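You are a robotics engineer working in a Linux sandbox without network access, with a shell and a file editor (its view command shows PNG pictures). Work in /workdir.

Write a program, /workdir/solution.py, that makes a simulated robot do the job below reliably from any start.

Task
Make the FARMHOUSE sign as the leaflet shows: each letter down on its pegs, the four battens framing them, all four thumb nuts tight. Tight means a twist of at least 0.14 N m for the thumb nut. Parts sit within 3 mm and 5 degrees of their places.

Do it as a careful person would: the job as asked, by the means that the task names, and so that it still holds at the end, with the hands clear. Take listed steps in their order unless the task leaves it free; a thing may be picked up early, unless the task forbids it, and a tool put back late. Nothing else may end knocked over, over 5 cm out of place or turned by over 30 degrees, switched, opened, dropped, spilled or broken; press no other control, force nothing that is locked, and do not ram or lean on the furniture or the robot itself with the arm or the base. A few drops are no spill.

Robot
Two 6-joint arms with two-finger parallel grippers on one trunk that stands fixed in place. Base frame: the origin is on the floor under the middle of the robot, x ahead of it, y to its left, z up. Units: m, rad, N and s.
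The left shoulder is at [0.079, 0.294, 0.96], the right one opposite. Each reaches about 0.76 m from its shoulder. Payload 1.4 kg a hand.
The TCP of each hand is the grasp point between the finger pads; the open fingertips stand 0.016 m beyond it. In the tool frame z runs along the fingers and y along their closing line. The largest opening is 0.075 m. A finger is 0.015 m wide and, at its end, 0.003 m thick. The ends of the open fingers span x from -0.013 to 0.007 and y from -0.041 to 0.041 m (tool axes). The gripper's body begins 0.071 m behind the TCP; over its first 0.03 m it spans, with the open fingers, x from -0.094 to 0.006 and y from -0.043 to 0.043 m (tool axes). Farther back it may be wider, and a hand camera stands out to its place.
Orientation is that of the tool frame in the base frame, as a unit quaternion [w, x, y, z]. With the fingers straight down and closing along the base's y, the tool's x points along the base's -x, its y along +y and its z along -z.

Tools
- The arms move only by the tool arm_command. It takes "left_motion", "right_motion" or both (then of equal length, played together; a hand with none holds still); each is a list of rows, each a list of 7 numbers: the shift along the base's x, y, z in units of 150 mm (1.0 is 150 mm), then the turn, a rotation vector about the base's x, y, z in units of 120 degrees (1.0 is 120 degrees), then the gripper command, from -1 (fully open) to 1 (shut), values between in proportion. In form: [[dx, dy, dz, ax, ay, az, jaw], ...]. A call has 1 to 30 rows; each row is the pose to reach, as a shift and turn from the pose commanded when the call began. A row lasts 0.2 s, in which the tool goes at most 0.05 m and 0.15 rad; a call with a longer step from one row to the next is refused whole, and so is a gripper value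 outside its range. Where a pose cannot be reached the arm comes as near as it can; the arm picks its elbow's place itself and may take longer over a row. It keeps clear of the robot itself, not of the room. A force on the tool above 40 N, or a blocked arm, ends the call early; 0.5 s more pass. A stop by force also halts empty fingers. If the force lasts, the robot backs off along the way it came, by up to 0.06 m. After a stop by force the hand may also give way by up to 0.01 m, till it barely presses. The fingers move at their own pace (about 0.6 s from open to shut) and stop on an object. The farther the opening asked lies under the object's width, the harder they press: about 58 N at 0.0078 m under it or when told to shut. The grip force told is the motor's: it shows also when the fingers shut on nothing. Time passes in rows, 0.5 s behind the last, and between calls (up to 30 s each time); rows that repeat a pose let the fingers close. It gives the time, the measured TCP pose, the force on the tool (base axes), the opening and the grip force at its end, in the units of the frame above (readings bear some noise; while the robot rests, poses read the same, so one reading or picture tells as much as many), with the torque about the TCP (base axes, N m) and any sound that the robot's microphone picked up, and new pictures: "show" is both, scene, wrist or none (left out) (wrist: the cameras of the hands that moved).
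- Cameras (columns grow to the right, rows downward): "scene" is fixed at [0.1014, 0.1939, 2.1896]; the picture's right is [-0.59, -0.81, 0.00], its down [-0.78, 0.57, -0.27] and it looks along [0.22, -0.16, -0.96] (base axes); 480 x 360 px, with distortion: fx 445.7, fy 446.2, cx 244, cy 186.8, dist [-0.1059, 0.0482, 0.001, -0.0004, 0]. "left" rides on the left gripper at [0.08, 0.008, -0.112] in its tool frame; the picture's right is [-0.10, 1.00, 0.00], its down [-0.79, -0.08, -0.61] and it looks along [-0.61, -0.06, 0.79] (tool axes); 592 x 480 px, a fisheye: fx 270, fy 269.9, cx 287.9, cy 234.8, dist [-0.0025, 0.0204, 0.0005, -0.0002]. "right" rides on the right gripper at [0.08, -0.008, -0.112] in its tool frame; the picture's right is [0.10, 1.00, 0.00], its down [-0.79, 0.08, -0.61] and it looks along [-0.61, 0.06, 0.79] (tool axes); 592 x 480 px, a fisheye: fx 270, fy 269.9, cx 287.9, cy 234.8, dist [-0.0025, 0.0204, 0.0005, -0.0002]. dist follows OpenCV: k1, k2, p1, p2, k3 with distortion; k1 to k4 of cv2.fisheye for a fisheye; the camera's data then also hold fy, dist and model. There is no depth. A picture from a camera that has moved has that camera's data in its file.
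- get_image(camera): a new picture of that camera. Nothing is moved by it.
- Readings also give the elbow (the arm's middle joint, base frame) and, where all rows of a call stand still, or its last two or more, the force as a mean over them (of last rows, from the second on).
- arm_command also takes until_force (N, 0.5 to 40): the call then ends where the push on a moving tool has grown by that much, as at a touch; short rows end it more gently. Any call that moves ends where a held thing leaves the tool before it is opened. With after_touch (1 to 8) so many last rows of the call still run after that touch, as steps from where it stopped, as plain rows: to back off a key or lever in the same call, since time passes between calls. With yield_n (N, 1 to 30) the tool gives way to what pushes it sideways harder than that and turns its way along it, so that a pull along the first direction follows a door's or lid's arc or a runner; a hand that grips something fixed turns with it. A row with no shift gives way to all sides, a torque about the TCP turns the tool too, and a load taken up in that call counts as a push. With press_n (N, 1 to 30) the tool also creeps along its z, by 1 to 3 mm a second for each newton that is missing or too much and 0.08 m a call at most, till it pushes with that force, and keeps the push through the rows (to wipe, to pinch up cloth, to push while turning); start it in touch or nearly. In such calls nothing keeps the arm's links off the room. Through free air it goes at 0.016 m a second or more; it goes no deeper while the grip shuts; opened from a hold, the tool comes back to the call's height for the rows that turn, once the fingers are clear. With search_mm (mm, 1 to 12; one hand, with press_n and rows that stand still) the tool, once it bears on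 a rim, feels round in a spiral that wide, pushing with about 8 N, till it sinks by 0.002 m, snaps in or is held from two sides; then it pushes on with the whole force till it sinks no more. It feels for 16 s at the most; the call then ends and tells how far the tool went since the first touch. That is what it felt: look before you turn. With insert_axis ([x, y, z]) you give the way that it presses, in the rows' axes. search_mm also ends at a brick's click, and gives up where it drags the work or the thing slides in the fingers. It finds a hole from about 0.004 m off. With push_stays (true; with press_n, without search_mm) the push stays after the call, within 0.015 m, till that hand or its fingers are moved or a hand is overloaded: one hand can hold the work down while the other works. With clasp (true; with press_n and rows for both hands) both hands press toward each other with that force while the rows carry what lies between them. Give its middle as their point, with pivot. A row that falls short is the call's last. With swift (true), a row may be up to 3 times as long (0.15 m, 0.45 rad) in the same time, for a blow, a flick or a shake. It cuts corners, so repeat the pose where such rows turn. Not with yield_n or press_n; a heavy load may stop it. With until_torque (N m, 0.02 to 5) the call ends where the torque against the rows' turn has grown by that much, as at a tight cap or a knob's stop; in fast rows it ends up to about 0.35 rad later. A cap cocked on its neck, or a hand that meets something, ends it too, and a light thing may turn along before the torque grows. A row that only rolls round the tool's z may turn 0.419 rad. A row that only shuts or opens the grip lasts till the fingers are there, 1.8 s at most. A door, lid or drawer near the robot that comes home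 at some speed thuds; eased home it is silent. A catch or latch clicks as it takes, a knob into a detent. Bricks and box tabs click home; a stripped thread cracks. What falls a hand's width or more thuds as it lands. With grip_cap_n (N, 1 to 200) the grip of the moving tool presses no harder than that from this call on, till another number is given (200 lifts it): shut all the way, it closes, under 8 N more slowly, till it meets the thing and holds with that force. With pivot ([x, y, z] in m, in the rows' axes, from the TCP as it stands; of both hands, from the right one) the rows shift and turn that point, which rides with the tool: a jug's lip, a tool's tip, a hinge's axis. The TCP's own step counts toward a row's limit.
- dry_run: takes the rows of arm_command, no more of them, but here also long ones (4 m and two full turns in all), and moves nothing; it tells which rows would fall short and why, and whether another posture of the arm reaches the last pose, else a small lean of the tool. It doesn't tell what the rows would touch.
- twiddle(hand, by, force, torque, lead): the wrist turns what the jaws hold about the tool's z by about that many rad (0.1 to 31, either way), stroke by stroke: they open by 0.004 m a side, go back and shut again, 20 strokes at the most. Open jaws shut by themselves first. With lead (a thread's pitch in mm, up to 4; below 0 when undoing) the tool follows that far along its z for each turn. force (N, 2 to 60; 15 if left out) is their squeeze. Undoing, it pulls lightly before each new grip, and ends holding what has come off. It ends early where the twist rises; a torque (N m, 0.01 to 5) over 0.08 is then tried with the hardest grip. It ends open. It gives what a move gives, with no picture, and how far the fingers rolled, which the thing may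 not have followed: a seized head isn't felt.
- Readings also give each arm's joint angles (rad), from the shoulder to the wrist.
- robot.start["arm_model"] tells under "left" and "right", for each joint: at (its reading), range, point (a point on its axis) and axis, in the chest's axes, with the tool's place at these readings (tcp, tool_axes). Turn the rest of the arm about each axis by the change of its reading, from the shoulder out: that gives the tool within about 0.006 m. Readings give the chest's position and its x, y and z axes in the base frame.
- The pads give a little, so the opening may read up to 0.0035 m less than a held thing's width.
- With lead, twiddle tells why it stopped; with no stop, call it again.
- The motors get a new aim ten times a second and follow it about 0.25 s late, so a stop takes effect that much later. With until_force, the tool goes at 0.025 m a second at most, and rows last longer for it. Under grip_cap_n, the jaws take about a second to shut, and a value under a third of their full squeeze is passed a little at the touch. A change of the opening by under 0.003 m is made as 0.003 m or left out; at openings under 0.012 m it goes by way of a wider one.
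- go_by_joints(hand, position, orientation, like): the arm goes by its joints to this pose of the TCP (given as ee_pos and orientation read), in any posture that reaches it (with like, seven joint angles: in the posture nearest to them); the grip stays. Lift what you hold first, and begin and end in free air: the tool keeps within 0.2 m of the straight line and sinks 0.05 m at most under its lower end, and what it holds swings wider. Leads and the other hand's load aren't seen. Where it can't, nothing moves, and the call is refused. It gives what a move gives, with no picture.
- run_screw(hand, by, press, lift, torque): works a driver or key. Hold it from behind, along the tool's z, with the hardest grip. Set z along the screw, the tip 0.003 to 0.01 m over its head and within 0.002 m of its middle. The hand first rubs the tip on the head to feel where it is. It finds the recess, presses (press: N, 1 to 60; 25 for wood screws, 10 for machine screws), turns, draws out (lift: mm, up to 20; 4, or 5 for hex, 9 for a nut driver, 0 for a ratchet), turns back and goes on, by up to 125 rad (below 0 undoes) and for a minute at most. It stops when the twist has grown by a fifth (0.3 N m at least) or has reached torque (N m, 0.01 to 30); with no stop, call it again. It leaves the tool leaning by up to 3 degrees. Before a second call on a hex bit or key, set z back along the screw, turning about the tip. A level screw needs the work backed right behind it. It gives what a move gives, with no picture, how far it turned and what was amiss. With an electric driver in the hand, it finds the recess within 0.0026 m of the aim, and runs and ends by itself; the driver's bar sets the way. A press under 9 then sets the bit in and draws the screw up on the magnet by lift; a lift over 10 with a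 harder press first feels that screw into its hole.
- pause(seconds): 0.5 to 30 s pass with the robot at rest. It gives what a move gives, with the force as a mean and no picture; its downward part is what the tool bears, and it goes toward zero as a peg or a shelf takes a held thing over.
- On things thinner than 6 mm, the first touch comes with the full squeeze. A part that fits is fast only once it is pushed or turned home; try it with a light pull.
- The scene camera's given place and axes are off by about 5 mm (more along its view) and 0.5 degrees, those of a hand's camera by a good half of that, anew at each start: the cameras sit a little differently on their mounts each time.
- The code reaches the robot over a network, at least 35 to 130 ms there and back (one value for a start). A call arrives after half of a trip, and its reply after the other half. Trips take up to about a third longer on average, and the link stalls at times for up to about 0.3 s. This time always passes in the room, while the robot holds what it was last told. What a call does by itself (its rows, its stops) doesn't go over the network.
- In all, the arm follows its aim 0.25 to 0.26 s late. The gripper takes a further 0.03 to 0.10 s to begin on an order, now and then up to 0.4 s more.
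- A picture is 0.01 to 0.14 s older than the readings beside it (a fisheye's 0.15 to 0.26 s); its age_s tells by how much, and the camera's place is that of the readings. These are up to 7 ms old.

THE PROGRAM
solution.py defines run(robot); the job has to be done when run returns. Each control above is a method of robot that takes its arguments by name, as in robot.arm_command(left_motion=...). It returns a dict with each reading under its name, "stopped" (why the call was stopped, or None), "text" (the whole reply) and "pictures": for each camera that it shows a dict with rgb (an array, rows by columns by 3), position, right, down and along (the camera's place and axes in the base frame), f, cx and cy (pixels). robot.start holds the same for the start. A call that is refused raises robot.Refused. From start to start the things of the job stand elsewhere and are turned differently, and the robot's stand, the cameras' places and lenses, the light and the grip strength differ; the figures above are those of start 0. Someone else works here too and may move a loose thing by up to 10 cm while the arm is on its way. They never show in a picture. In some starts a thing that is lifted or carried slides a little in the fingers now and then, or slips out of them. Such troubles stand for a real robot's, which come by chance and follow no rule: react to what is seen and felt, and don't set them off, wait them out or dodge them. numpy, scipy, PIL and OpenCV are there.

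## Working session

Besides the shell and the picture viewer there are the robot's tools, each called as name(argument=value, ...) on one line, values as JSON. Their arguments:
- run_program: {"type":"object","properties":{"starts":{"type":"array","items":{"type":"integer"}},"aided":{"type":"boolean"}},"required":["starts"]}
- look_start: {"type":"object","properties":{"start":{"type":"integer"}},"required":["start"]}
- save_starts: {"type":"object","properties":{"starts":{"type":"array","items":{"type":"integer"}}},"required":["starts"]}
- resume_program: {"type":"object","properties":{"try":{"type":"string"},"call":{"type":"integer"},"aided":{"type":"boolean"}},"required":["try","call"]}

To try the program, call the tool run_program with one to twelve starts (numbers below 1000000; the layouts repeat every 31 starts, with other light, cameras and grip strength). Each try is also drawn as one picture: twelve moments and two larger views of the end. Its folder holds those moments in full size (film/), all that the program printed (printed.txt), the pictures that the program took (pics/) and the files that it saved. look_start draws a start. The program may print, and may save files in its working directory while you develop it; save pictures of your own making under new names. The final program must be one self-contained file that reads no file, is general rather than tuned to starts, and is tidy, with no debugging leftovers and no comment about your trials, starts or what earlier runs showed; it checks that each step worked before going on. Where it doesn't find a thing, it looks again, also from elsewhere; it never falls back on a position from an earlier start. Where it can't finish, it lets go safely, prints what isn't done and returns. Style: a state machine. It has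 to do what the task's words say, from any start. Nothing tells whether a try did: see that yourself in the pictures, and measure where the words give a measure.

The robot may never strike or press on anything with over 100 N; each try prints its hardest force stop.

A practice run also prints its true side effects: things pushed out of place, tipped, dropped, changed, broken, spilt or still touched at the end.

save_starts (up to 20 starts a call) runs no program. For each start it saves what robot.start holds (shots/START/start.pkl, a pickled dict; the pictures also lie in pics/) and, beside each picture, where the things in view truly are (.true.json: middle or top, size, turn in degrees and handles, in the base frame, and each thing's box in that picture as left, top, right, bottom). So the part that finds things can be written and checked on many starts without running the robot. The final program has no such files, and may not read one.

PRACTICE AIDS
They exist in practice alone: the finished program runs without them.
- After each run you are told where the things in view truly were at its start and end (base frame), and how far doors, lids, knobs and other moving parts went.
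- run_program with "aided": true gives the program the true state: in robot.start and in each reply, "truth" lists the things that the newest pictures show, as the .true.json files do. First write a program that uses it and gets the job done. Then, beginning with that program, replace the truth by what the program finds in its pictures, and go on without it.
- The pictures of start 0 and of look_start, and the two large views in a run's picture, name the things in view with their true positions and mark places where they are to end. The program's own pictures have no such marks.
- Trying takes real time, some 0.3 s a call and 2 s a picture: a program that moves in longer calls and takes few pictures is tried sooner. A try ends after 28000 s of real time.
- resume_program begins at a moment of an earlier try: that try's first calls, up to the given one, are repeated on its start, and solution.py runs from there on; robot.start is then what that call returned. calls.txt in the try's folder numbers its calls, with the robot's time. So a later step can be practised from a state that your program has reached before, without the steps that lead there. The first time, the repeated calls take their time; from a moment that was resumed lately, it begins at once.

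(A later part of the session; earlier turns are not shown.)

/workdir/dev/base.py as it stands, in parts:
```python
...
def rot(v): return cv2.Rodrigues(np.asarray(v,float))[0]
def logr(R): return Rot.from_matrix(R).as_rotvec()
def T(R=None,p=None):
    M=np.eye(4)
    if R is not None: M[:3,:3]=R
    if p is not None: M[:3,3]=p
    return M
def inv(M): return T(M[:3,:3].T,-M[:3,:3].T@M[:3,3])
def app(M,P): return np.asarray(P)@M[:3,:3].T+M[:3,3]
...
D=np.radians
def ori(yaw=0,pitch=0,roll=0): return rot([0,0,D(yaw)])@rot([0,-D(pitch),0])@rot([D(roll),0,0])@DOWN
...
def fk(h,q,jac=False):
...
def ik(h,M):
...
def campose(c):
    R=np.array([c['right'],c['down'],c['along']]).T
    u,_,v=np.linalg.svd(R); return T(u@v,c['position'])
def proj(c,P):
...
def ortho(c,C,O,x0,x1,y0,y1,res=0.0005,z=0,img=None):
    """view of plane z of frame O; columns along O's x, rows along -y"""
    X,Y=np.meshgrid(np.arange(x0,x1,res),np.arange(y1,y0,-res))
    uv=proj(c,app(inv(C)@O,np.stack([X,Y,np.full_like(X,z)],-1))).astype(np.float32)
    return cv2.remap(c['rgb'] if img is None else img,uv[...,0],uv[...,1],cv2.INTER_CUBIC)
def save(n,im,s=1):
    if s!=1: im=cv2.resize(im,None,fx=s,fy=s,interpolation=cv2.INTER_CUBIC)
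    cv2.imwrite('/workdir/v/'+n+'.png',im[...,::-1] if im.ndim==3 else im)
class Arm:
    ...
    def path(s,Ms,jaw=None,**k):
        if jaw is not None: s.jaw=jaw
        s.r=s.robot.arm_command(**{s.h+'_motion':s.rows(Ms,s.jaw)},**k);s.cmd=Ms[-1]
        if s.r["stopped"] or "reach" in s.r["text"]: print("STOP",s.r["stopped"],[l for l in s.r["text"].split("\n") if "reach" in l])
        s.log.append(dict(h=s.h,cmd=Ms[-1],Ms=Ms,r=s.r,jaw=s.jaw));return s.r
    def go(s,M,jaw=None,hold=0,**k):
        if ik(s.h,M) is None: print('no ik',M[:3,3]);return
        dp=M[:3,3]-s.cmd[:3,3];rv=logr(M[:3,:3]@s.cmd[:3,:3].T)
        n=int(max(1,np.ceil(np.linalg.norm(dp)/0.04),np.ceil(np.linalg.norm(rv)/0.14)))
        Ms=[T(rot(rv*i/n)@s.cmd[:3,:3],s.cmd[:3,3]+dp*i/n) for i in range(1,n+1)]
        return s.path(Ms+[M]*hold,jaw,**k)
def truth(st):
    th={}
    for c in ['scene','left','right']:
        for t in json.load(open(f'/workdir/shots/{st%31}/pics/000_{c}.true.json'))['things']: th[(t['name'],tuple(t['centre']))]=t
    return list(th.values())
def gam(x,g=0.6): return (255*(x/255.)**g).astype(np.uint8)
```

View /workdir/v/a.png

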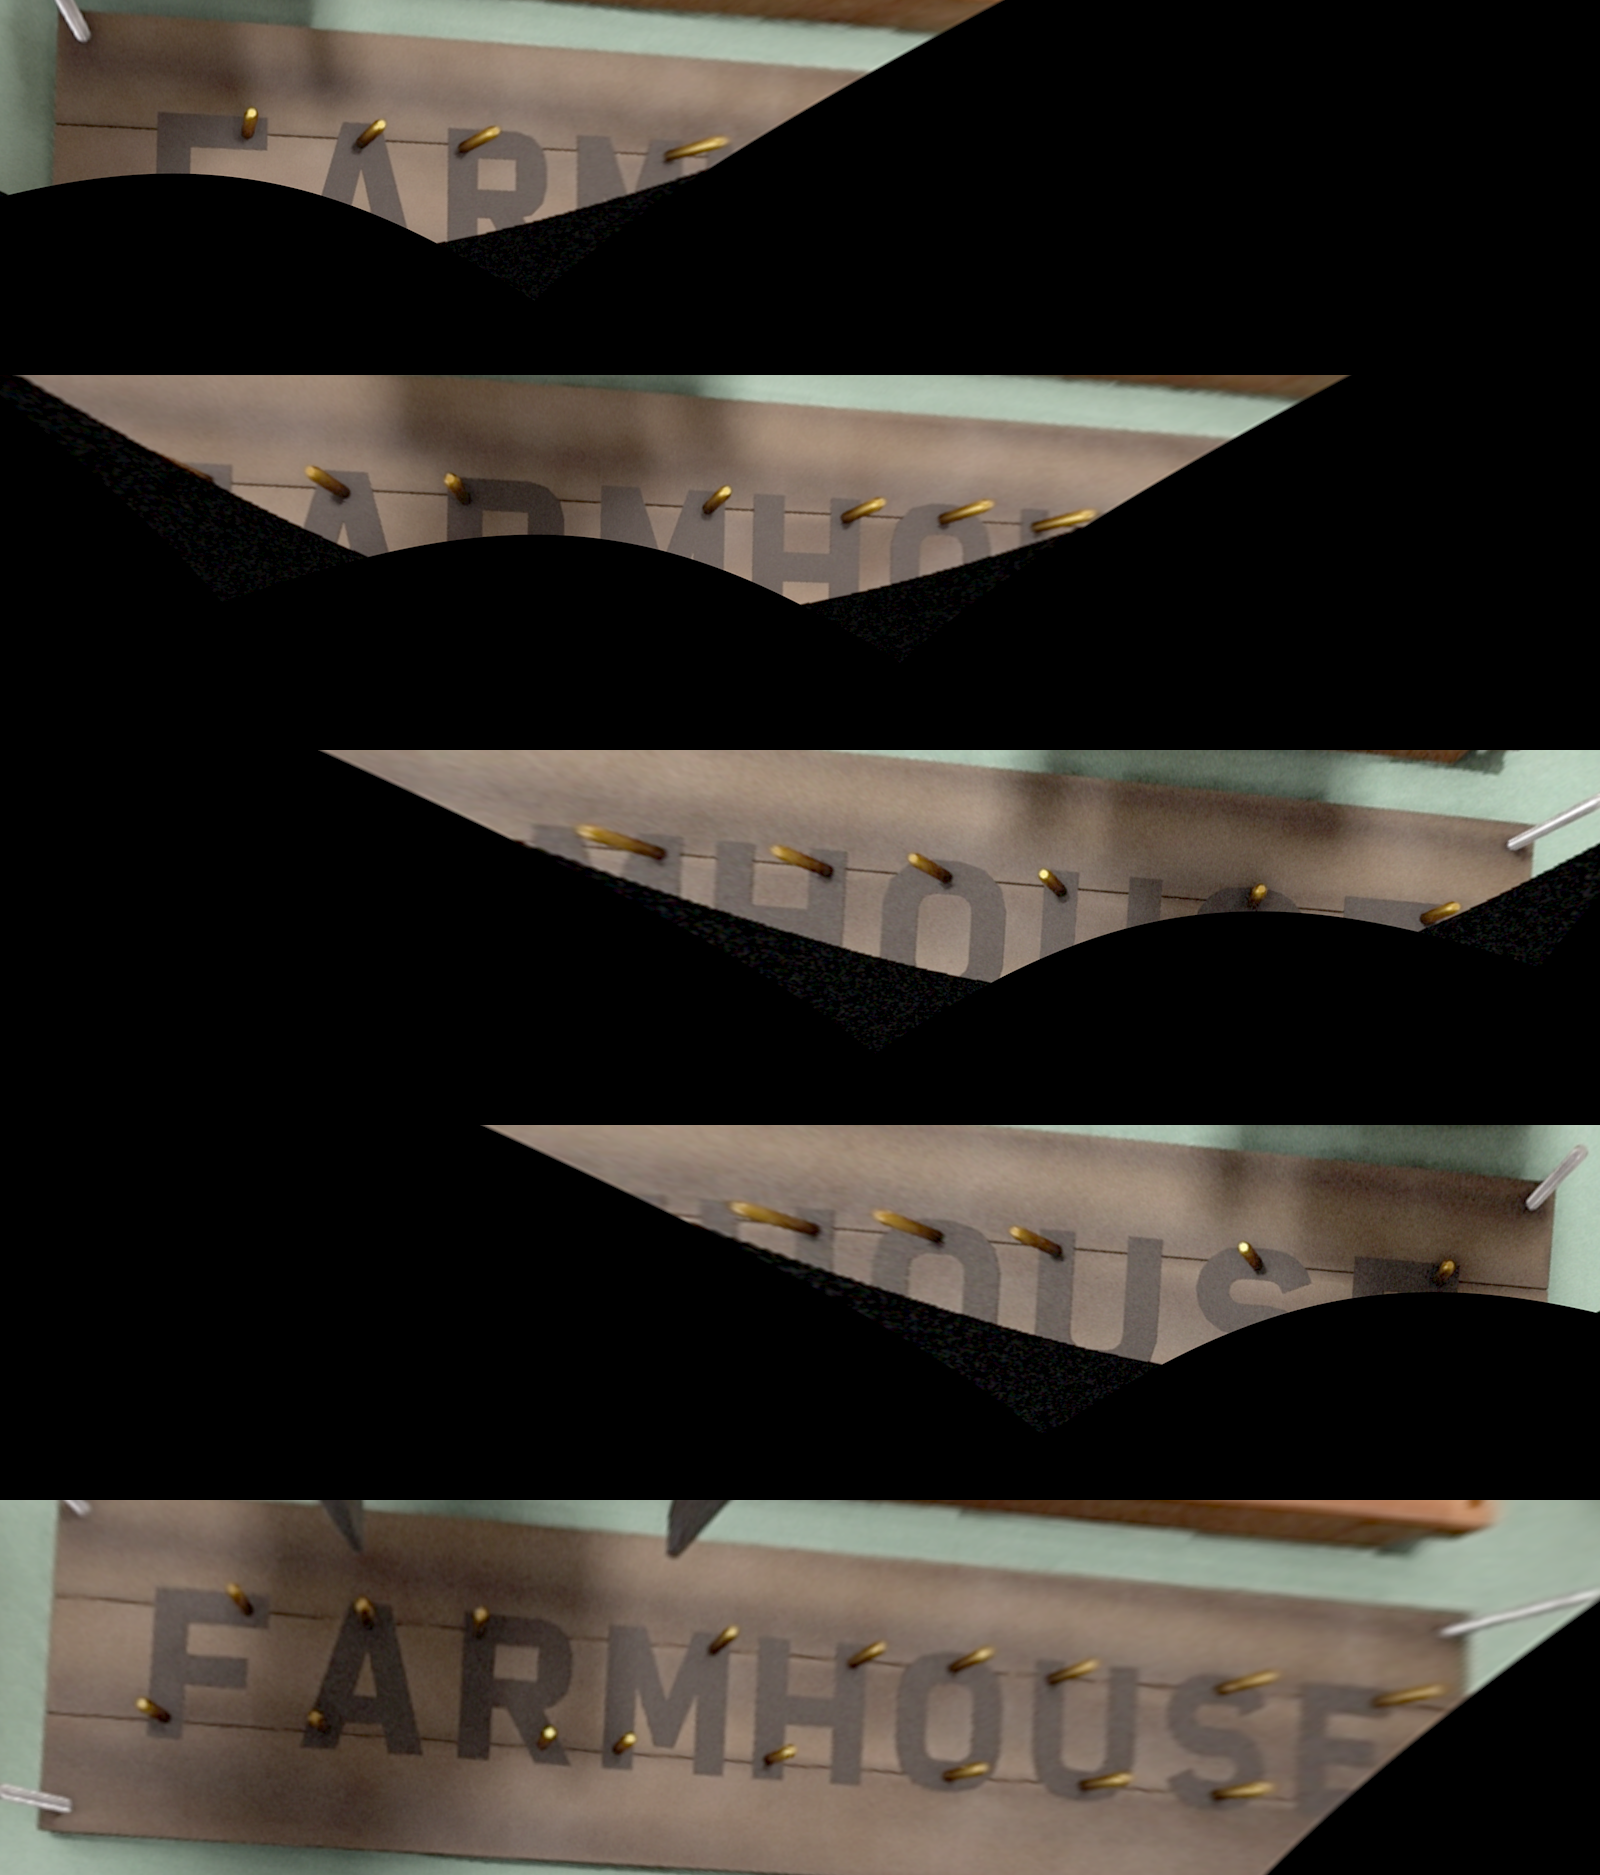

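```bash
cd /workdir; cat > solution.py <<'E'
import sys; sys.path.insert(0,'/workdir/dev')
from base import *
def run(robot):
    log=[];A={h:Arm(robot,h,log) for h in('left','right')}
    st=int(os.getcwd().split('start')[-1]); tr=truth(st)
    rng=np.random.default_rng(st)
    lb=min([t['centre'] for t in tr if t['name']=='long batten'])
    bx,by=lb[0]-0.102,lb[1]
    def look(h,p,yaw,pitch,tag,roll=0,jaw=-1):
        for k in range(8):
            M=T(ori(yaw,pitch+5*k,roll),p);q=ik(h,M)
            if q is not None and abs(q[3])<1.5 and -1.2<q[2]<1.3 and abs(q[5])<2: break
        else: return
        a=A[h]
        if np.linalg.norm(M[:2,3]-a.cmd[:2,3])>0.08 or np.linalg.norm(logr(M[:3,:3]@a.cmd[:3,:3].T))>0.8:
            q0=ik(h,a.cmd);n=int(max(4,np.abs(q-q0).max()/0.09,np.linalg.norm(M[:3,3]-a.cmd[:3,3])/0.03))
            Ms=[fk(h,q0+(q-q0)*i/n) for i in range(1,n+1)]
            for i,m in enumerate(Ms): m[2,3]=max(m[2,3],min(0.83,a.cmd[2,3]+0.02*(i+1),M[2,3]+0.02*(n-1-i)))
            for i in range(0,n,30): a.path(Ms[i:i+30])
        a.go(M,hold=3,show='wrist',jaw=jaw);log[-1]['tag']=tag
    def park(h):
        look(h,[0.3,0.42 if h=='left' else -0.42,0.92],0,0,'park')
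    park('right')
    for h,sg in(('left',1),('right',-1)):
        for y in (0.29,0.23,0.17,0.11,0.05,0.0):
            look(h,[bx+0.02,by+sg*y,0.805],rng.uniform(-15,15),-8,'board')
        for y in (0.03,0.1,0.18,0.26):
            look(h,[bx-0.0,by+sg*y,0.805],-sg*rng.uniform(60,100),rng.uniform(-10,10),'board2')
        for y in (0.25,0.15,0.08):
            look(h,[bx-0.0,by+sg*y,rng.uniform(0.81,0.9)],sg*rng.uniform(20,70),rng.uniform(-10,25),'board3',roll=rng.uniform(-15,15))
        for jaw in (-0.3,0.45,1):
            look(h,[bx-0.01,by+sg*0.36,0.81],0,0,'jaw',jaw=jaw)
        for t in sorted(tr,key=lambda t:t['centre'][1]*sg):
            x,y,z=t['centre']
            if (y-by)*sg<0 or t['name'].startswith('long'): continue
            yaw=np.degrees(np.arctan2(y-0.3*sg,x-0.06))+rng.uniform(-40,40)
            d=np.array([np.cos(D(yaw)),np.sin(D(yaw)),0])
            look(h,np.array([x,y,0.80])+0.03*d,yaw,-5,t['name'])
        park(h)
    pickle.dump([l for l in log if 'tag' in l],open('log.pkl','wb'))
E
```

```text
(no output)
```

run_program(starts=[10,14,15,24,25,18])

```text
start 10: the program crashed; ended at 53 s after 27 calls; force stops 0; side effects: none; picture: runs/007_start10/film.png
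truly, at the start (base frame, m): short batten middle [0.532, 0.336, 0.739], turned -24.0 degrees; tin f letter middle [0.248, 0.302, 0.745], turned 44.0 degrees; tin a letter middle [0.24, 0.158, 0.746], turned -47.0 degrees; long batten middle [0.524, -0.143, 0.747], turned -90.0 degrees; tin r letter middle [0.377, 0.249, 0.746], turned -80.0 degrees; tin h letter middle [0.211, 0.018, 0.746], turned -159.0 degrees; short batten middle [0.337, -0.556, 0.747], turned 121.0 degrees; tin o letter middle [0.242, -0.299, 0.746], turned -95.0 degrees; tin u letter middle [0.242, -0.465, 0.746], turned -93.0 degrees; long batten middle [0.474, -0.123, 0.747], turned -90.0 degrees; tin s letter middle [0.242, -0.216, 0.746], turned -86.0 degrees; tin e letter middle [0.242, -0.382, 0.746], turned -88.0 degrees; tin m letter middle [0.242, -0.133, 0.746], turned -92.0 degrees; thumb nut middle [0.512, 0.229, 0.747], turned -154.0 degrees; thumb nut middle [0.598, -0.418, 0.739], turned 127.0 degrees; thumb nut middle [0.315, 0.314, 0.739], turned 144.0 degrees
truly, at the end (base frame, m): short batten middle [0.532, 0.336, 0.739], turned -24.0 degrees; tin f letter middle [0.248, 0.302, 0.745], turned 44.0 degrees; tin a letter middle [0.24, 0.158, 0.746], turned -47.0 degrees; long batten middle [0.524, -0.143, 0.747], turned -90.0 degrees; tin r letter middle [0.426, 0.211, 0.746], turned -77.0 degrees; tin h letter middle [0.211, 0.018, 0.746], turned -159.0 degrees; short batten middle [0.337, -0.556, 0.747], turned 121.0 degrees; tin o letter middle [0.242, -0.299, 0.746], turned -95.0 degrees; tin u letter middle [0.242, -0.465, 0.746], turned -93.0 degrees; long batten middle [0.474, -0.123, 0.747], turned -90.0 degrees; tin s letter middle [0.242, -0.216, 0.746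], turned -86.0 degrees; tin e letter middle [0.242, -0.382, 0.746], turned -88.0 degrees; tin m letter middle [0.242, -0.133, 0.746], turned -92.0 degrees; thumb nut middle [0.512, 0.229, 0.747], turned -154.0 degrees; thumb nut middle [0.598, -0.418, 0.739], turned 127.0 degrees; thumb nut middle [0.315, 0.314, 0.739], turned 144.0 degrees
Traceback (most recent call last):
  File "solution.py", line 38, in run
    look(h,np.array([x,y,0.80])+0.03*d,yaw,-5,t['name'])
    ~~~~^^^^^^^^^^^^^^^^^^^^^^^^^^^^^^^^^^^^^^^^^^^^^^^^
  File "solution.py", line 19, in look
    for i in range(0,n,30): a.path(Ms[i:i+30])
                            ~~~~~~^^^^^^^^^^^^
  File "/workdir/dev/base.py", line 79, in path
    s.r=s.robot.arm_command(**{s.h+'_motion':s.rows(Ms,s.jaw)},**k);s.cmd=Ms[-1]
        ~~~~~~~~~~~~~~~~~~~^^^^^^^^^^^^^^^^^^^^^^^^^^^^^^^^^^^^^^^^
Refused: row 1 steps farther than a row can; nothing moved

start 14: the program crashed; ended at 53 s after 27 calls; force stops 0; side effects: none; picture: runs/007_start14/film.png
truly, at the start (base frame, m): short batten middle [0.481, 0.377, 0.747], turned -66.0 degrees; tin f letter middle [0.384, 0.388, 0.746], turned 70.0 degrees; tin a letter middle [0.31, 0.309, 0.746], turned -1.0 degrees; long batten middle [0.572, 0.026, 0.747], turned 91.0 degrees; tin r letter middle [0.286, 0.393, 0.746], turned -116.0 degrees; tin h letter middle [0.292, 0.05, 0.746], turned -85.0 degrees; short batten middle [0.35, -0.483, 0.739], turned -172.0 degrees; tin o letter middle [0.243, -0.189, 0.744], turned 172.0 degrees; tin u letter middle [0.299, -0.354, 0.746], turned -120.0 degrees; long batten middle [0.524, -0.023, 0.747], turned -90.0 degrees; tin s letter middle [0.292, -0.116, 0.746], turned -86.0 degrees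; tin e letter middle [0.292, -0.282, 0.746], turned -88.0 degrees; tin m letter middle [0.292, -0.033, 0.746], turned -92.0 degrees; thumb nut middle [0.644, 0.332, 0.739], turned 177.0 degrees; thumb nut middle [0.488, -0.392, 0.747], turned -70.0 degrees; thumb nut middle [0.561, 0.432, 0.739], turned -171.0 degrees
truly, at the end (base frame, m): short batten middle [0.481, 0.377, 0.747], turned -66.0 degrees; tin f letter middle [0.384, 0.388, 0.746], turned 70.0 degrees; tin a letter middle [0.31, 0.309, 0.746], turned -1.0 degrees; long batten middle [0.572, 0.026, 0.747], turned 91.0 degrees; tin r letter middle [0.286, 0.393, 0.746], turned -116.0 degrees; tin h letter middle [0.292, 0.05, 0.746], turned -85.0 degrees; short batten middle [0.35, -0.483, 0.739], turned -172.0 degrees; tin o letter middle [0.243, -0.189, 0.744], turned 172.0 degrees; tin u letter middle [0.299, -0.354, 0.746], turned -120.0 degrees; long batten middle [0.524, -0.023, 0.747], turned -90.0 degrees; tin s letter middle [0.292, -0.116, 0.746], turned -86.0 degrees; tin e letter middle [0.292, -0.282, 0.746], turned -88.0 degrees; tin m letter middle [0.292, -0.033, 0.746], turned -92.0 degrees; thumb nut middle [0.644, 0.332, 0.739], turned 177.0 degrees; thumb nut middle [0.488, -0.392, 0.747], turned -70.0 degrees; thumb nut middle [0.561, 0.432, 0.739], turned -171.0 degrees
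Traceback (most recent call last):
  File "solution.py", line 38, in run
    look(h,np.array([x,y,0.80])+0.03*d,yaw,-5,t['name'])
    ~~~~^^^^^^^^^^^^^^^^^^^^^^^^^^^^^^^^^^^^^^^^^^^^^^^^
  File "solution.py", line 19, in look
    for i in range(0,n,30): a.path(Ms[i:i+30])
                            ~~~~~~^^^^^^^^^^^^
  File "/workdir/dev/base.py", line 79, in path
    s.r=s.robot.arm_command(**{s.h+'_motion':s.rows(Ms,s.jaw)},**k);s.cmd=Ms[-1]
        ~~~~~~~~~~~~~~~~~~~^^^^^^^^^^^^^^^^^^^^^^^^^^^^^^^^^^^^^^^^
Refused: row 1 steps farther than a row can; nothing moved

start 15: the program crashed; ended at 58 s after 31 calls; force stops 0; side effects: none; picture: runs/007_start15/film.png
truly, at the start (base frame, m): short batten middle [0.283, 0.366, 0.747], turned -177.0 degrees; tin f letter middle [0.256, 0.13, 0.746], turned 107.0 degrees; tin a letter middle [0.254, 0.215, 0.746], turned 71.0 degrees; long batten middle [0.574, -0.043, 0.747], turned -90.0 degrees; tin r letter middle [0.258, 0.299, 0.746], turned -75.0 degrees; tin h letter middle [0.302, 0.038, 0.746], turned -178.0 degrees; short batten middle [0.528, -0.435, 0.747], turned 173.0 degrees; tin o letter middle [0.292, -0.199, 0.746], turned -95.0 degrees; tin u letter middle [0.363, -0.451, 0.746], turned 124.0 degrees; long batten middle [0.524, -0.023, 0.747], turned -90.0 degrees; tin s letter middle [0.292, -0.116, 0.746], turned -86.0 degrees; tin e letter middle [0.274, -0.278, 0.746], turned -133.0 degrees; tin m letter middle [0.292, -0.033, 0.746], turned -92.0 degrees; thumb nut middle [0.567, 0.323, 0.747], turned 126.0 degrees; thumb nut middle [0.703, -0.367, 0.739], turned -89.0 degrees; thumb nut middle [0.46, 0.388, 0.747], turned 38.0 degrees
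truly, at the end (base frame, m): short batten middle [0.283, 0.366, 0.747], turned -177.0 degrees; tin f letter middle [0.256, 0.13, 0.746], turned 107.0 degrees; tin a letter middle [0.254, 0.215, 0.746], turned 71.0 degrees; long batten middle [0.574, -0.043, 0.747], turned -90.0 degrees; tin r letter middle [0.258, 0.299, 0.746], turned -75.0 degrees; tin h letter middle [0.302, 0.038, 0.746], turned -178.0 degrees; short batten middle [0.528, -0.435, 0.747], turned 173.0 degrees; tin o letter middle [0.292, -0.199, 0.746], turned -95.0 degrees; tin u letter middle [0.363, -0.451, 0.746], turned 124.0 degrees; long batten middle [0.524, -0.023, 0.747], turned -90.0 degrees; tin s letter middle [0.292, -0.116, 0.746], turned -86.0 degrees; tin e letter middle [0.274, -0.278, 0.746], turned -133.0 degrees; tin m letter middle [0.292, -0.033, 0.746], turned -92.0 degrees; thumb nut middle [0.567, 0.323, 0.747], turned 126.0 degrees; thumb nut middle [0.703, -0.367, 0.739], turned -89.0 degrees; thumb nut middle [0.46, 0.388, 0.747], turned 38.0 degrees
Traceback (most recent call last):
  File "solution.py", line 38, in run
    look(h,np.array([x,y,0.80])+0.03*d,yaw,-5,t['name'])
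    ~~~~^^^^^^^^^^^^^^^^^^^^^^^^^^^^^^^^^^^^^^^^^^^^^^^^
  File "solution.py", line 19, in look
    for i in range(0,n,30): a.path(Ms[i:i+30])
                            ~~~~~~^^^^^^^^^^^^
  File "/workdir/dev/base.py", line 79, in path
    s.r=s.robot.arm_command(**{s.h+'_motion':s.rows(Ms,s.jaw)},**k);s.cmd=Ms[-1]
        ~~~~~~~~~~~~~~~~~~~^^^^^^^^^^^^^^^^^^^^^^^^^^^^^^^^^^^^^^^^
Refused: row 1 steps farther than a row can; nothing moved

start 24: the program crashed; ended at 66 s after 35 calls; force stops 0; side effects: none; picture: runs/007_start24/film.png
truly, at the start (base frame, m): short batten middle [0.467, 0.315, 0.747], turned 0.0 degrees; tin f letter middle [0.325, 0.344, 0.746], turned 179.0 degrees; tin a letter middle [0.343, 0.147, 0.746], turned -14.0 degrees; long batten middle [0.624, -0.043, 0.747], turned -90.0 degrees; tin r letter middle [0.491, 0.386, 0.746], turned -30.0 degrees; tin h letter middle [0.342, 0.05, 0.746], turned -85.0 degrees; short batten middle [0.467, -0.381, 0.747], turned 0.0 degrees; tin o letter middle [0.323, -0.355, 0.746], turned -111.0 degrees; tin u letter middle [0.332, -0.442, 0.746], turned 7.0 degrees; long batten middle [0.574, -0.023, 0.747], turned -90.0 degrees; tin s letter middle [0.342, -0.116, 0.746], turned -86.0 degrees; tin e letter middle [0.331, -0.197, 0.746], turned -118.0 degrees; tin m letter middle [0.314, -0.029, 0.746], turned 71.0 degrees; thumb nut middle [0.668, 0.169, 0.739], turned -157.0 degrees; thumb nut middle [0.709, -0.342, 0.739], turned 129.0 degrees; thumb nut middle [0.632, 0.39, 0.747], turned 35.0 degrees
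truly, at the end (base frame, m): short batten middle [0.467, 0.315, 0.747], turned 0.0 degrees; tin f letter middle [0.325, 0.344, 0.746], turned 179.0 degrees; tin a letter middle [0.343, 0.147, 0.746], turned -14.0 degrees; long batten middle [0.624, -0.043, 0.747], turned -90.0 degrees; tin r letter middle [0.491, 0.386, 0.746], turned -30.0 degrees; tin h letter middle [0.342, 0.05, 0.746], turned -85.0 degrees; short batten middle [0.467, -0.381, 0.747], turned 0.0 degrees; tin o letter middle [0.323, -0.355, 0.746], turned -111.0 degrees; tin u letter middle [0.332, -0.442, 0.746], turned 7.0 degrees; long batten middle [0.574, -0.023, 0.747], turned -90.0 degrees; tin s letter middle [0.342, -0.116, 0.746], turned -86.0 degrees; tin e letter middle [0.331, -0.197, 0.746], turned -118.0 degrees; tin m letter middle [0.314, -0.029, 0.746], turned 71.0 degrees; thumb nut middle [0.668, 0.169, 0.739], turned -157.0 degrees; thumb nut middle [0.709, -0.342, 0.739], turned 129.0 degrees; thumb nut middle [0.632, 0.39, 0.747], turned 35.0 degrees
Traceback (most recent call last):
  File "solution.py", line 38, in run
    look(h,np.array([x,y,0.80])+0.03*d,yaw,-5,t['name'])
    ~~~~^^^^^^^^^^^^^^^^^^^^^^^^^^^^^^^^^^^^^^^^^^^^^^^^
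  File "solution.py", line 19, in look
    for i in range(0,n,30): a.path(Ms[i:i+30])
                            ~~~~~~^^^^^^^^^^^^
  File "/workdir/dev/base.py", line 79, in path
    s.r=s.robot.arm_command(**{s.h+'_motion':s.rows(Ms,s.jaw)},**k);s.cmd=Ms[-1]
        ~~~~~~~~~~~~~~~~~~~^^^^^^^^^^^^^^^^^^^^^^^^^^^^^^^^^^^^^^^^
Refused: row 1 steps farther than a row can; nothing moved

start 25: the program crashed; ended at 55 s after 29 calls; force stops 0; side effects: none; picture: runs/007_start25/film.png
truly, at the start (base frame, m): short batten middle [0.647, 0.406, 0.746], turned -116.0 degrees; tin f letter middle [0.312, 0.373, 0.746], turned 115.0 degrees; tin a letter middle [0.33, 0.245, 0.746], turned -176.0 degrees; long batten middle [0.637, -0.019, 0.747], turned -95.0 degrees; tin r letter middle [0.496, 0.418, 0.746], turned 85.0 degrees; tin h letter middle [0.342, 0.1, 0.746], turned -85.0 degrees; short batten middle [0.56, -0.371, 0.747], turned 82.0 degrees; tin o letter middle [0.303, -0.141, 0.746], turned -8.0 degrees; tin u letter middle [0.325, -0.39, 0.746], turned -23.0 degrees; long batten middle [0.574, 0.027, 0.747], turned -90.0 degrees; tin s letter middle [0.342, -0.066, 0.746], turned -86.0 degrees; tin e letter middle [0.342, -0.232, 0.746], turned -88.0 degrees; tin m letter middle [0.342, 0.017, 0.746], turned -92.0 degrees; thumb nut middle [0.674, 0.304, 0.739], turned -80.0 degrees; thumb nut middle [0.689, -0.347, 0.739], turned 86.0 degrees; thumb nut middle [0.302, 0.442, 0.747], turned 54.0 degrees
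truly, at the end (base frame, m): short batten middle [0.647, 0.406, 0.746], turned -116.0 degrees; tin f letter middle [0.312, 0.373, 0.746], turned 115.0 degrees; tin a letter middle [0.33, 0.245, 0.746], turned -176.0 degrees; long batten middle [0.637, -0.019, 0.747], turned -95.0 degrees; tin r letter middle [0.496, 0.418, 0.746], turned 85.0 degrees; tin h letter middle [0.34, 0.137, 0.746], turned -86.0 degrees; short batten middle [0.56, -0.371, 0.747], turned 82.0 degrees; tin o letter middle [0.303, -0.141, 0.746], turned -8.0 degrees; tin u letter middle [0.325, -0.39, 0.746], turned -23.0 degrees; long batten middle [0.574, 0.027, 0.747], turned -90.0 degrees; tin s letter middle [0.342, -0.066, 0.746], turned -86.0 degrees; tin e letter middle [0.342, -0.232, 0.746], turned -88.0 degrees; tin m letter middle [0.342, 0.017, 0.746], turned -92.0 degrees; thumb nut middle [0.674, 0.304, 0.739], turned -80.0 degrees; thumb nut middle [0.689, -0.347, 0.739], turned 86.0 degrees; thumb nut middle [0.302, 0.442, 0.747], turned 54.0 degrees
Traceback (most recent call last):
  File "solution.py", line 38, in run
    look(h,np.array([x,y,0.80])+0.03*d,yaw,-5,t['name'])
    ~~~~^^^^^^^^^^^^^^^^^^^^^^^^^^^^^^^^^^^^^^^^^^^^^^^^
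  File "solution.py", line 19, in look
    for i in range(0,n,30): a.path(Ms[i:i+30])
                            ~~~~~~^^^^^^^^^^^^
  File "/workdir/dev/base.py", line 79, in path
    s.r=s.robot.arm_command(**{s.h+'_motion':s.rows(Ms,s.jaw)},**k);s.cmd=Ms[-1]
        ~~~~~~~~~~~~~~~~~~~^^^^^^^^^^^^^^^^^^^^^^^^^^^^^^^^^^^^^^^^
Refused: row 1 steps farther than a row can; nothing moved

start 18: the program ran to its end; ended at 143 s after 74 calls; force stops 0; side effects: none; picture: runs/007_start18/film.png
truly, at the start (base frame, m): short batten middle [0.392, 0.332, 0.747], turned 20.0 degrees; tin f letter middle [0.292, 0.133, 0.746], turned -88.0 degrees; tin a letter middle [0.292, 0.216, 0.746], turned -94.0 degrees; long batten middle [0.574, -0.043, 0.747], turned -90.0 degrees; tin r letter middle [0.252, 0.363, 0.746], turned -148.0 degrees; tin h letter middle [0.292, 0.05, 0.746], turned -85.0 degrees; short batten middle [0.568, -0.486, 0.742], turned -10.0 degrees; tin o letter middle [0.292, -0.199, 0.746], turned -95.0 degrees; tin u letter middle [0.342, -0.394, 0.746], turned -164.0 degrees; long batten middle [0.524, -0.023, 0.747], turned -90.0 degrees; tin s letter middle [0.292, -0.116, 0.746], turned -86.0 degrees; tin e letter middle [0.25, -0.44, 0.747], turned 6.0 degrees; tin m letter middle [0.292, -0.033, 0.746], turned -92.0 degrees; thumb nut middle [0.635, 0.185, 0.739], turned 66.0 degrees; thumb nut middle [0.649, -0.304, 0.739], turned -35.0 degrees; thumb nut middle [0.52, 0.371, 0.747], turned 58.0 degrees
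truly, at the end (base frame, m): short batten middle [0.392, 0.332, 0.747], turned 20.0 degrees; tin f letter middle [0.292, 0.133, 0.746], turned -88.0 degrees; tin a letter middle [0.292, 0.216, 0.746], turned -94.0 degrees; long batten middle [0.574, -0.043, 0.747], turned -90.0 degrees; tin r letter middle [0.252, 0.363, 0.746], turned -148.0 degrees; tin h letter middle [0.292, 0.05, 0.746], turned -85.0 degrees; short batten middle [0.568, -0.486, 0.742], turned -10.0 degrees; tin o letter middle [0.292, -0.199, 0.746], turned -95.0 degrees; tin u letter middle [0.342, -0.394, 0.746], turned -164.0 degrees; long batten middle [0.524, -0.023, 0.747], turned -90.0 degrees; tin s letter middle [0.292, -0.116, 0.746], turned -86.0 degrees; tin e letter middle [0.25, -0.44, 0.747], turned 6.0 degrees; tin m letter middle [0.292, -0.033, 0.746], turned -92.0 degrees; thumb nut middle [0.635, 0.185, 0.739], turned 66.0 degrees; thumb nut middle [0.649, -0.304, 0.739], turned -35.0 degrees; thumb nut middle [0.52, 0.371, 0.747], turned 58.0 degrees
```

```bash
cd /workdir; cat >> dev/base.py <<'E'
def loadpic(f):
    c=json.load(open(f[:-4]+'.json'))
    for k in('position','right','down','along','dist'): c[k]=np.array(c[k])
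    c['rgb']=cv2.imread(f)[...,::-1].copy();c['file']=f;return c
E
cat > dev/a3.py <<'E'
from base import *
log=pickle.load(open(f'/workdir/runs/007_start18/log.pkl','rb'))
print([(i,l['h'][0],l['tag']) for i,l in enumerate(log)])
O=T(rot([0,0,-np.pi/2-D(3.5)]),[0.422,-0.023,0.75])
ims=[]
for i in (3,6,28,26):
    l=log[i];c=l['r']['pictures'][l['h']]
    ims.append(gam(ortho(c,campose(c),O,-.32,.32,-.075,.075,res=0.0004)))
save('a',np.vstack(ims))
E
cd dev; python3 a3.py
```

```text
[(0, 'r', 'park'), (1, 'l', 'board'), (2, 'l', 'board'), (3, 'l', 'board'), (4, 'l', 'board'), (5, 'l', 'board'), (6, 'l', 'board'), (7, 'l', 'board2'), (8, 'l', 'board2'), (9, 'l', 'board2'), (10, 'l', 'board2'), (11, 'l', 'board3'), (12, 'l', 'board3'), (13, 'l', 'board3'), (14, 'l', 'jaw'), (15, 'l', 'jaw'), (16, 'l', 'jaw'), (17, 'l', 'tin h letter'), (18, 'l', 'tin f letter'), (19, 'l', 'tin a letter'), (20, 'l', 'short batten'), (21, 'l', 'tin r letter'), (22, 'l', 'thumb nut'), (23, 'l', 'park'), (24, 'r', 'board'), (25, 'r', 'board'), (26, 'r', 'board'), (27, 'r', 'board'), (28, 'r', 'board'), (29, 'r', 'board'), (30, 'r', 'board2'), (31, 'r', 'board2'), (32, 'r', 'board2'), (33, 'r', 'board2'), (34, 'r', 'board3'), (35, 'r', 'board3'), (36, 'r', 'board3'), (37, 'r', 'jaw'), (38, 'r', 'jaw'), (39, 'r', 'jaw'), (40, 'r', 'tin m letter'), (41, 'r', 'tin s letter'), (42, 'r', 'tin o letter'), (43, 'r', 'tin u letter'), (44, 'r', 'tin e letter'), (45, 'r', 'short batten'), (46, 'r', 'park')]
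```

View /workdir/v/a.png

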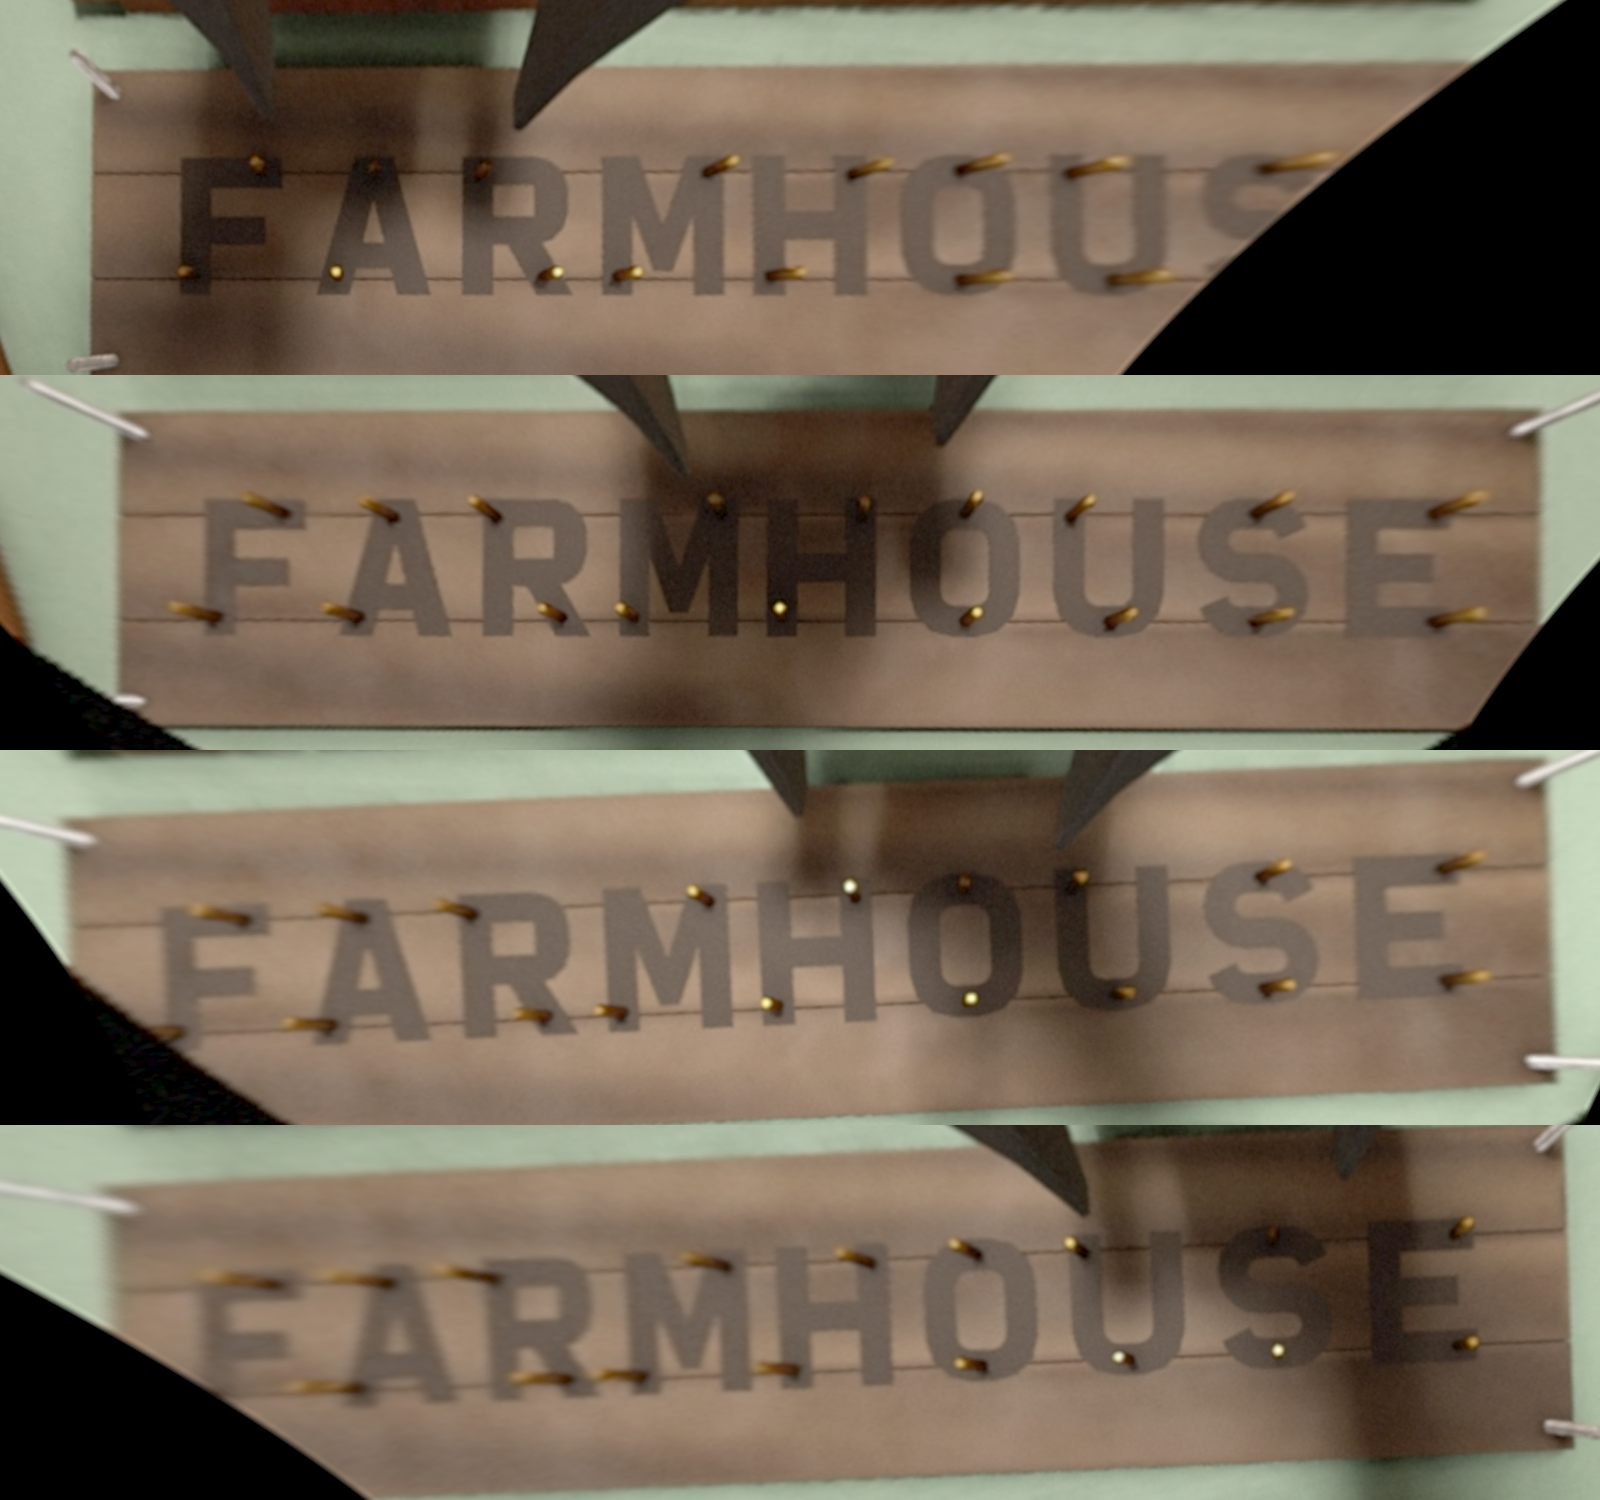

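```bash
cd /workdir; cat > dev/ef.py <<'E'
from base import *
def samples(poly,step=0.002,margin=0.001,closed=True):
    P=[];Tn=[];I=[];poly=np.asarray(poly,float)
    for i in range(len(poly)-(0 if closed else 1)):
        a,b=poly[i],poly[(i+1)%len(poly)];L=np.linalg.norm(b-a);m=min(margin,L/2)
        n=max(1,int(round((L-2*m)/step)))
        for s in (m+(np.arange(n)+.5)*(L-2*m)/n)/L: P.append(a+s*(b-a));Tn.append((b-a)/L);I.append((i,s))
    return np.array(P),np.array(Tn),np.array(I)
def z3(P,z=0): return np.c_[P,np.full(len(P),z)]
def grab(img,uv):
    uv=uv.astype(np.float32);sh=uv.shape[:-1];uv=uv.reshape(sh[0],-1,2)
    o=cv2.remap(img,uv[...,0],uv[...,1],cv2.INTER_CUBIC);return o.reshape(sh+img.shape[2:])
def valid(c,uv):
    return (uv[...,0]>3)&(uv[...,0]<588)&(uv[...,1]>3)&(uv[...,1]<476)&(np.hypot(uv[...,0]-c['cx'],uv[...,1]-c['cy'])<300)
def search(c,F,X,P,Tn,rng,thr):
    """edge where F rises toward the right of the tangent (outward for a CCW outline)"""
    Q=app(X,P);u=proj(c,Q);t=proj(c,Q+1e-4*Tn@X[:3,:3].T)-u;t/=np.linalg.norm(t,axis=1)[:,None]+1e-12
    n=np.c_[-t[:,1],t[:,0]]
    s=np.arange(-rng-1.5,rng+1.51,0.5)
    g=sum(grab(F,u[:,None]+s[None,:,None]*n[:,None]+k*t[:,None]) for k in(-1,0,1))/3
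    d=g[:,4:]-g[:,:-4];s=s[2:-2]
    sc=d*np.exp(-0.5*(s/(rng*1.0))**2);k=np.clip(sc.argmax(1),1,len(s)-2);i=np.arange(len(k))
    for _ in range(2):
        k=np.clip(k+np.where(d[i,k+1]>d[i,k],1,np.where(d[i,k-1]>d[i,k],-1,0)),1,len(s)-2)
    a,b,e=d[i,k-1],d[i,k],d[i,k+1];ok=(b>=a)&(b>=e)&(b>thr)&valid(c,u)
    off=s[k]+0.25*(a-e)/np.minimum(a-2*b+e,-1e-9)
    return u+np.where(ok,off,0)[:,None]*n,n,ok,b
def jac(c,X,P,n):
    Q=app(X,P);u=proj(c,Q);G=np.stack([((proj(c,Q+1e-5*e)-u)*n).sum(1)/1e-5 for e in np.eye(3)],1)@X[:3,:3]
    return u,np.c_[G,np.cross(P,G)]
def step(X,d): return X@T(rot(d[3:]),d[:3])
def fit(c,F,X,P,Tn,ranges,thr=0.05):
    for rng in ranges:
        m,n,ok,b=search(c,F,X,P,Tn,rng,thr)
        for it in range(4):
            u,J=jac(c,X,P,n);r=((m-u)*n).sum(1);sg=max(0.35,rng*0.3*0.7**it)
            w=ok/(1+(r/sg)**2)**1.5
            H=J.T@(J*w[:,None])+np.diag([1e3]*3+[10]*3);X=step(X,np.linalg.solve(H,J.T@(w*r)))
    return X,r,ok
def rect(w,h): return np.array([[-w,-h],[w,-h],[w,h],[-w,h]])/2
E
cat > dev/b1.py <<'E'
from ef import *
G={'F':[[(-21.5,-29),(-8,-29),(-8,-8),(15,-8),(15,5),(-8,5),(-8,15.5),(21.5,15.5),(21.5,29),(-21.5,29)]],
'A':[[(-24,-29),(-10,-29),(-7.5,-20),(7.5,-20),(10,-29),(24,-29),(7.5,29),(-7.5,29)]],
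'R':[[(-22,-29),(-8.5,-29),(-8.5,-7),(-2,-7),(8,-29),(23,-29),(12,-6),(22,5),(22,19),(12,29),(-22,29)]],
'M':[[(-25,-29),(-12,-29),(-12,3),(-5,-19),(5,-19),(12,3),(12,-29),(25,-29),(25,29),(10,29),(0,2),(-10,29),(-25,29)]],
'H':[[(-23,-29),(-9.5,-29),(-9.5,-6.5),(9.5,-6.5),(9.5,-29),(23,-29),(23,29),(9.5,29),(9.5,6.5),(-9.5,6.5),(-9.5,29),(-23,29)]],
'O':[[(-11,-29),(11,-29),(23,-16),(23,16),(11,29),(-11,29),(-23,16),(-23,-16)]],
'U':[[(-11,-29),(11,-29),(23,-16),(23,29),(9.5,29),(9.5,-13),(-9.5,-13),(-9.5,29),(-23,29),(-23,-16)]],
'E':[[(-21.5,-29),(21.5,-29),(21.5,-15.5),(-8,-15.5),(-8,-6.5),(15,-6.5),(15,6.5),(-8,6.5),(-8,15.5),(21.5,15.5),(21.5,29),(-21.5,29)]]}
polys=[np.array(p)/1000+[0.06*('FARMHOUSE'.index(k)-4),0] for k in G for p in G[k]]
S=[samples(p,0.003,0.002) for p in polys]+[samples(rect(.6,.134),0.006,0.004)]
P=z3(np.vstack([s[0] for s in S]));Tn=z3(np.vstack([s[1] for s in S]))
out=[]
for d in sorted(glob.glob('/workdir/runs/007_start*')):
  st=int(d.split('start')[-1]);lb=min([t['centre'] for t in truth(st) if t['name']=='long batten'])
  for f in sorted(glob.glob(d+'/pics/*t.png'))[2:]:
    c=loadpic(f);C=campose(c)
    if abs(C[1,3]-lb[1])>0.34 or abs(C[0,3]-lb[0]+0.15)>0.09 or C[2,3]>1.0: continue
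    F=np.log(cv2.GaussianBlur(c['rgb'][...,0].astype(np.float32),(0,0),0.6)+10)
    best=(0,)
    for yaw in (-4,-1.5):
      for dx,dy in ((0,0),(.012,0),(-.012,0),(0,.012),(0,-.012),(.012,.012),(.012,-.012),(-.012,.012),(-.012,-.012)):
        O=T(rot([0,0,-np.pi/2+D(yaw)]),[lb[0]-.102+dx,lb[1]+dy,0.748])
        X,r,ok=fit(c,F,inv(C)@O,P[::2],Tn[::2],(14,10,6,3))
        v=valid(c,proj(c,app(X,P[::2])));sc=(ok&(abs(r)<0.8)).sum()/max(v.sum(),1)
        if sc>best[0]: best=(sc,X,v.sum())
        if best[0]>0.6: break
      if best[0]>0.6: break
    if best[0]>0.5:
        X,r,ok=fit(c,F,best[1],P,Tn,(3,2));B=C@X
        out.append((f,X))
        if st==18: print(f[-13:],round(best[0],2),best[2],B[:3,3],np.degrees(logr(B[:3,:3]@rot([0,0,np.pi/2]))).round(1))
print(len(out));pickle.dump(out,open('poses0.pkl','wb'))
E
cd dev; time python3 b1.py
```

```text
/005_left.png 0.7 266 [ 0.4004 -0.0311  0.7464] [-0.7  0.8 -3.6]
/006_left.png 0.7 265 [ 0.4043 -0.0331  0.7455] [-1.1  0.9 -3.6]
/007_left.png 0.71 341 [ 0.4076 -0.0318  0.7441] [-1.   1.2 -3.7]
/008_left.png 0.75 398 [ 0.4126 -0.0327  0.7431] [-0.9  1.4 -3.6]
/010_left.png 0.74 351 [ 0.4143 -0.0333  0.7426] [-1.   1.  -3.8]
/011_left.png 0.69 399 [ 0.423  -0.0317  0.7412] [-0.4  0.7 -3.7]
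/014_left.png 0.55 332 [ 0.414  -0.0428  0.7423] [-1.   0.7 -4.1]
/022_left.png 0.71 208 [ 0.4058 -0.0293  0.7407] [ 0.3  1.  -3.7]
/024_left.png 0.76 248 [ 0.4044 -0.0326  0.7431] [-0.9  1.1 -3.9]
/025_left.png 0.77 335 [ 0.419  -0.0309  0.7417] [ 1.   0.3 -3.8]
052_right.png 0.76 391 [ 0.4217 -0.0346  0.7417] [-1.1  0.7 -0.9]
053_right.png 0.77 293 [ 0.4203 -0.0321  0.7446] [-0.6 -0.2 -1. ]
055_right.png 0.75 389 [ 0.4205 -0.0328  0.7462] [-0.2 -0.1 -1.1]
056_right.png 0.74 410 [ 0.4195 -0.0317  0.7473] [-0.   0.1 -1.1]
057_right.png 0.71 388 [ 0.4164 -0.0288  0.7485] [ 0.3  0.6 -1. ]
058_right.png 0.74 394 [ 0.4167 -0.0286  0.75  ] [ 0.4  0.4 -1.1]
064_right.png 0.52 405 [ 0.4229 -0.0294  0.7492] [ 0.3 -1.  -1. ]
070_right.png 0.69 219 [ 0.4215 -0.0373  0.7435] [-0.8  0.7 -1.1]
072_right.png 0.72 266 [ 0.4225 -0.0319  0.7491] [ 0.3  0.  -1. ]
073_right.png 0.63 220 [ 0.4213 -0.0284  0.7533] [ 1.3 -0.5 -1.3]
59
real	0m12.604s
user	0m12.452s
sys	0m0.104s
```

```bash
cd /workdir; cat > dev/b2.py <<'E'
from ef import *
import sys
out=pickle.load(open(sys.argv[1],'rb'))
res=0.0002;xs=np.arange(-.31,.31,res);ys=np.arange(.04,-.04,-res);Xg,Yg=np.meshgrid(xs,ys);Pg=np.stack([Xg,Yg,0*Xg],-1)
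acc=np.zeros(Xg.shape);W=np.zeros(Xg.shape)+1e-9
for f,X in out:
    c=loadpic(f);Q=app(X,Pg);uv=proj(c,Q).astype(np.float32)
    im=cv2.remap(c['rgb'].astype(np.float32),uv[...,0],uv[...,1],cv2.INTER_CUBIC).clip(0,255)
    d=np.linalg.norm(Q,axis=-1);w=valid(c,uv)*(0.12/d)**6*(uv[...,1]<195)
    sm=cv2.GaussianBlur(im,(0,0),2)
    peg=((sm[...,1]+6)/(sm[...,2]+6)>1.4)|(sm.sum(-1)<45)
    w=w*(cv2.dilate(peg.astype(np.uint8),np.ones((15,15)))==0)
    L=np.log(im[...,0]+10)
    acc+=w*L;W+=w
m=acc/W;m=m-cv2.GaussianBlur(m,(0,0),100)
m=np.clip(128+m*300,0,255).astype(np.uint8);np.save('mosaic.npy',m)
rows=[]
for r in range(3):
    row=[]
    for k in range(3):
        i=r*3+k;cx=int(round((0.06*(i-4)+.31)/res));t=m[200-160:200+160,cx-150:cx+150]
        t=cv2.cvtColor(cv2.resize(t,None,fx=2,fy=2,interpolation=cv2.INTER_CUBIC),cv2.COLOR_GRAY2RGB)
        for g in range(-30,31,10):
            for gy in range(-30,31,10): cv2.circle(t,(300+g*10,320-gy*10),2,(255,0,0),-1)
        row.append(t)
    rows.append(np.hstack(row))
save('a',np.vstack(rows))
E
cd dev; time python3 b2.py poses0.pkl
```

```text
real	0m10.454s
user	0m10.651s
sys	0m0.577s
```

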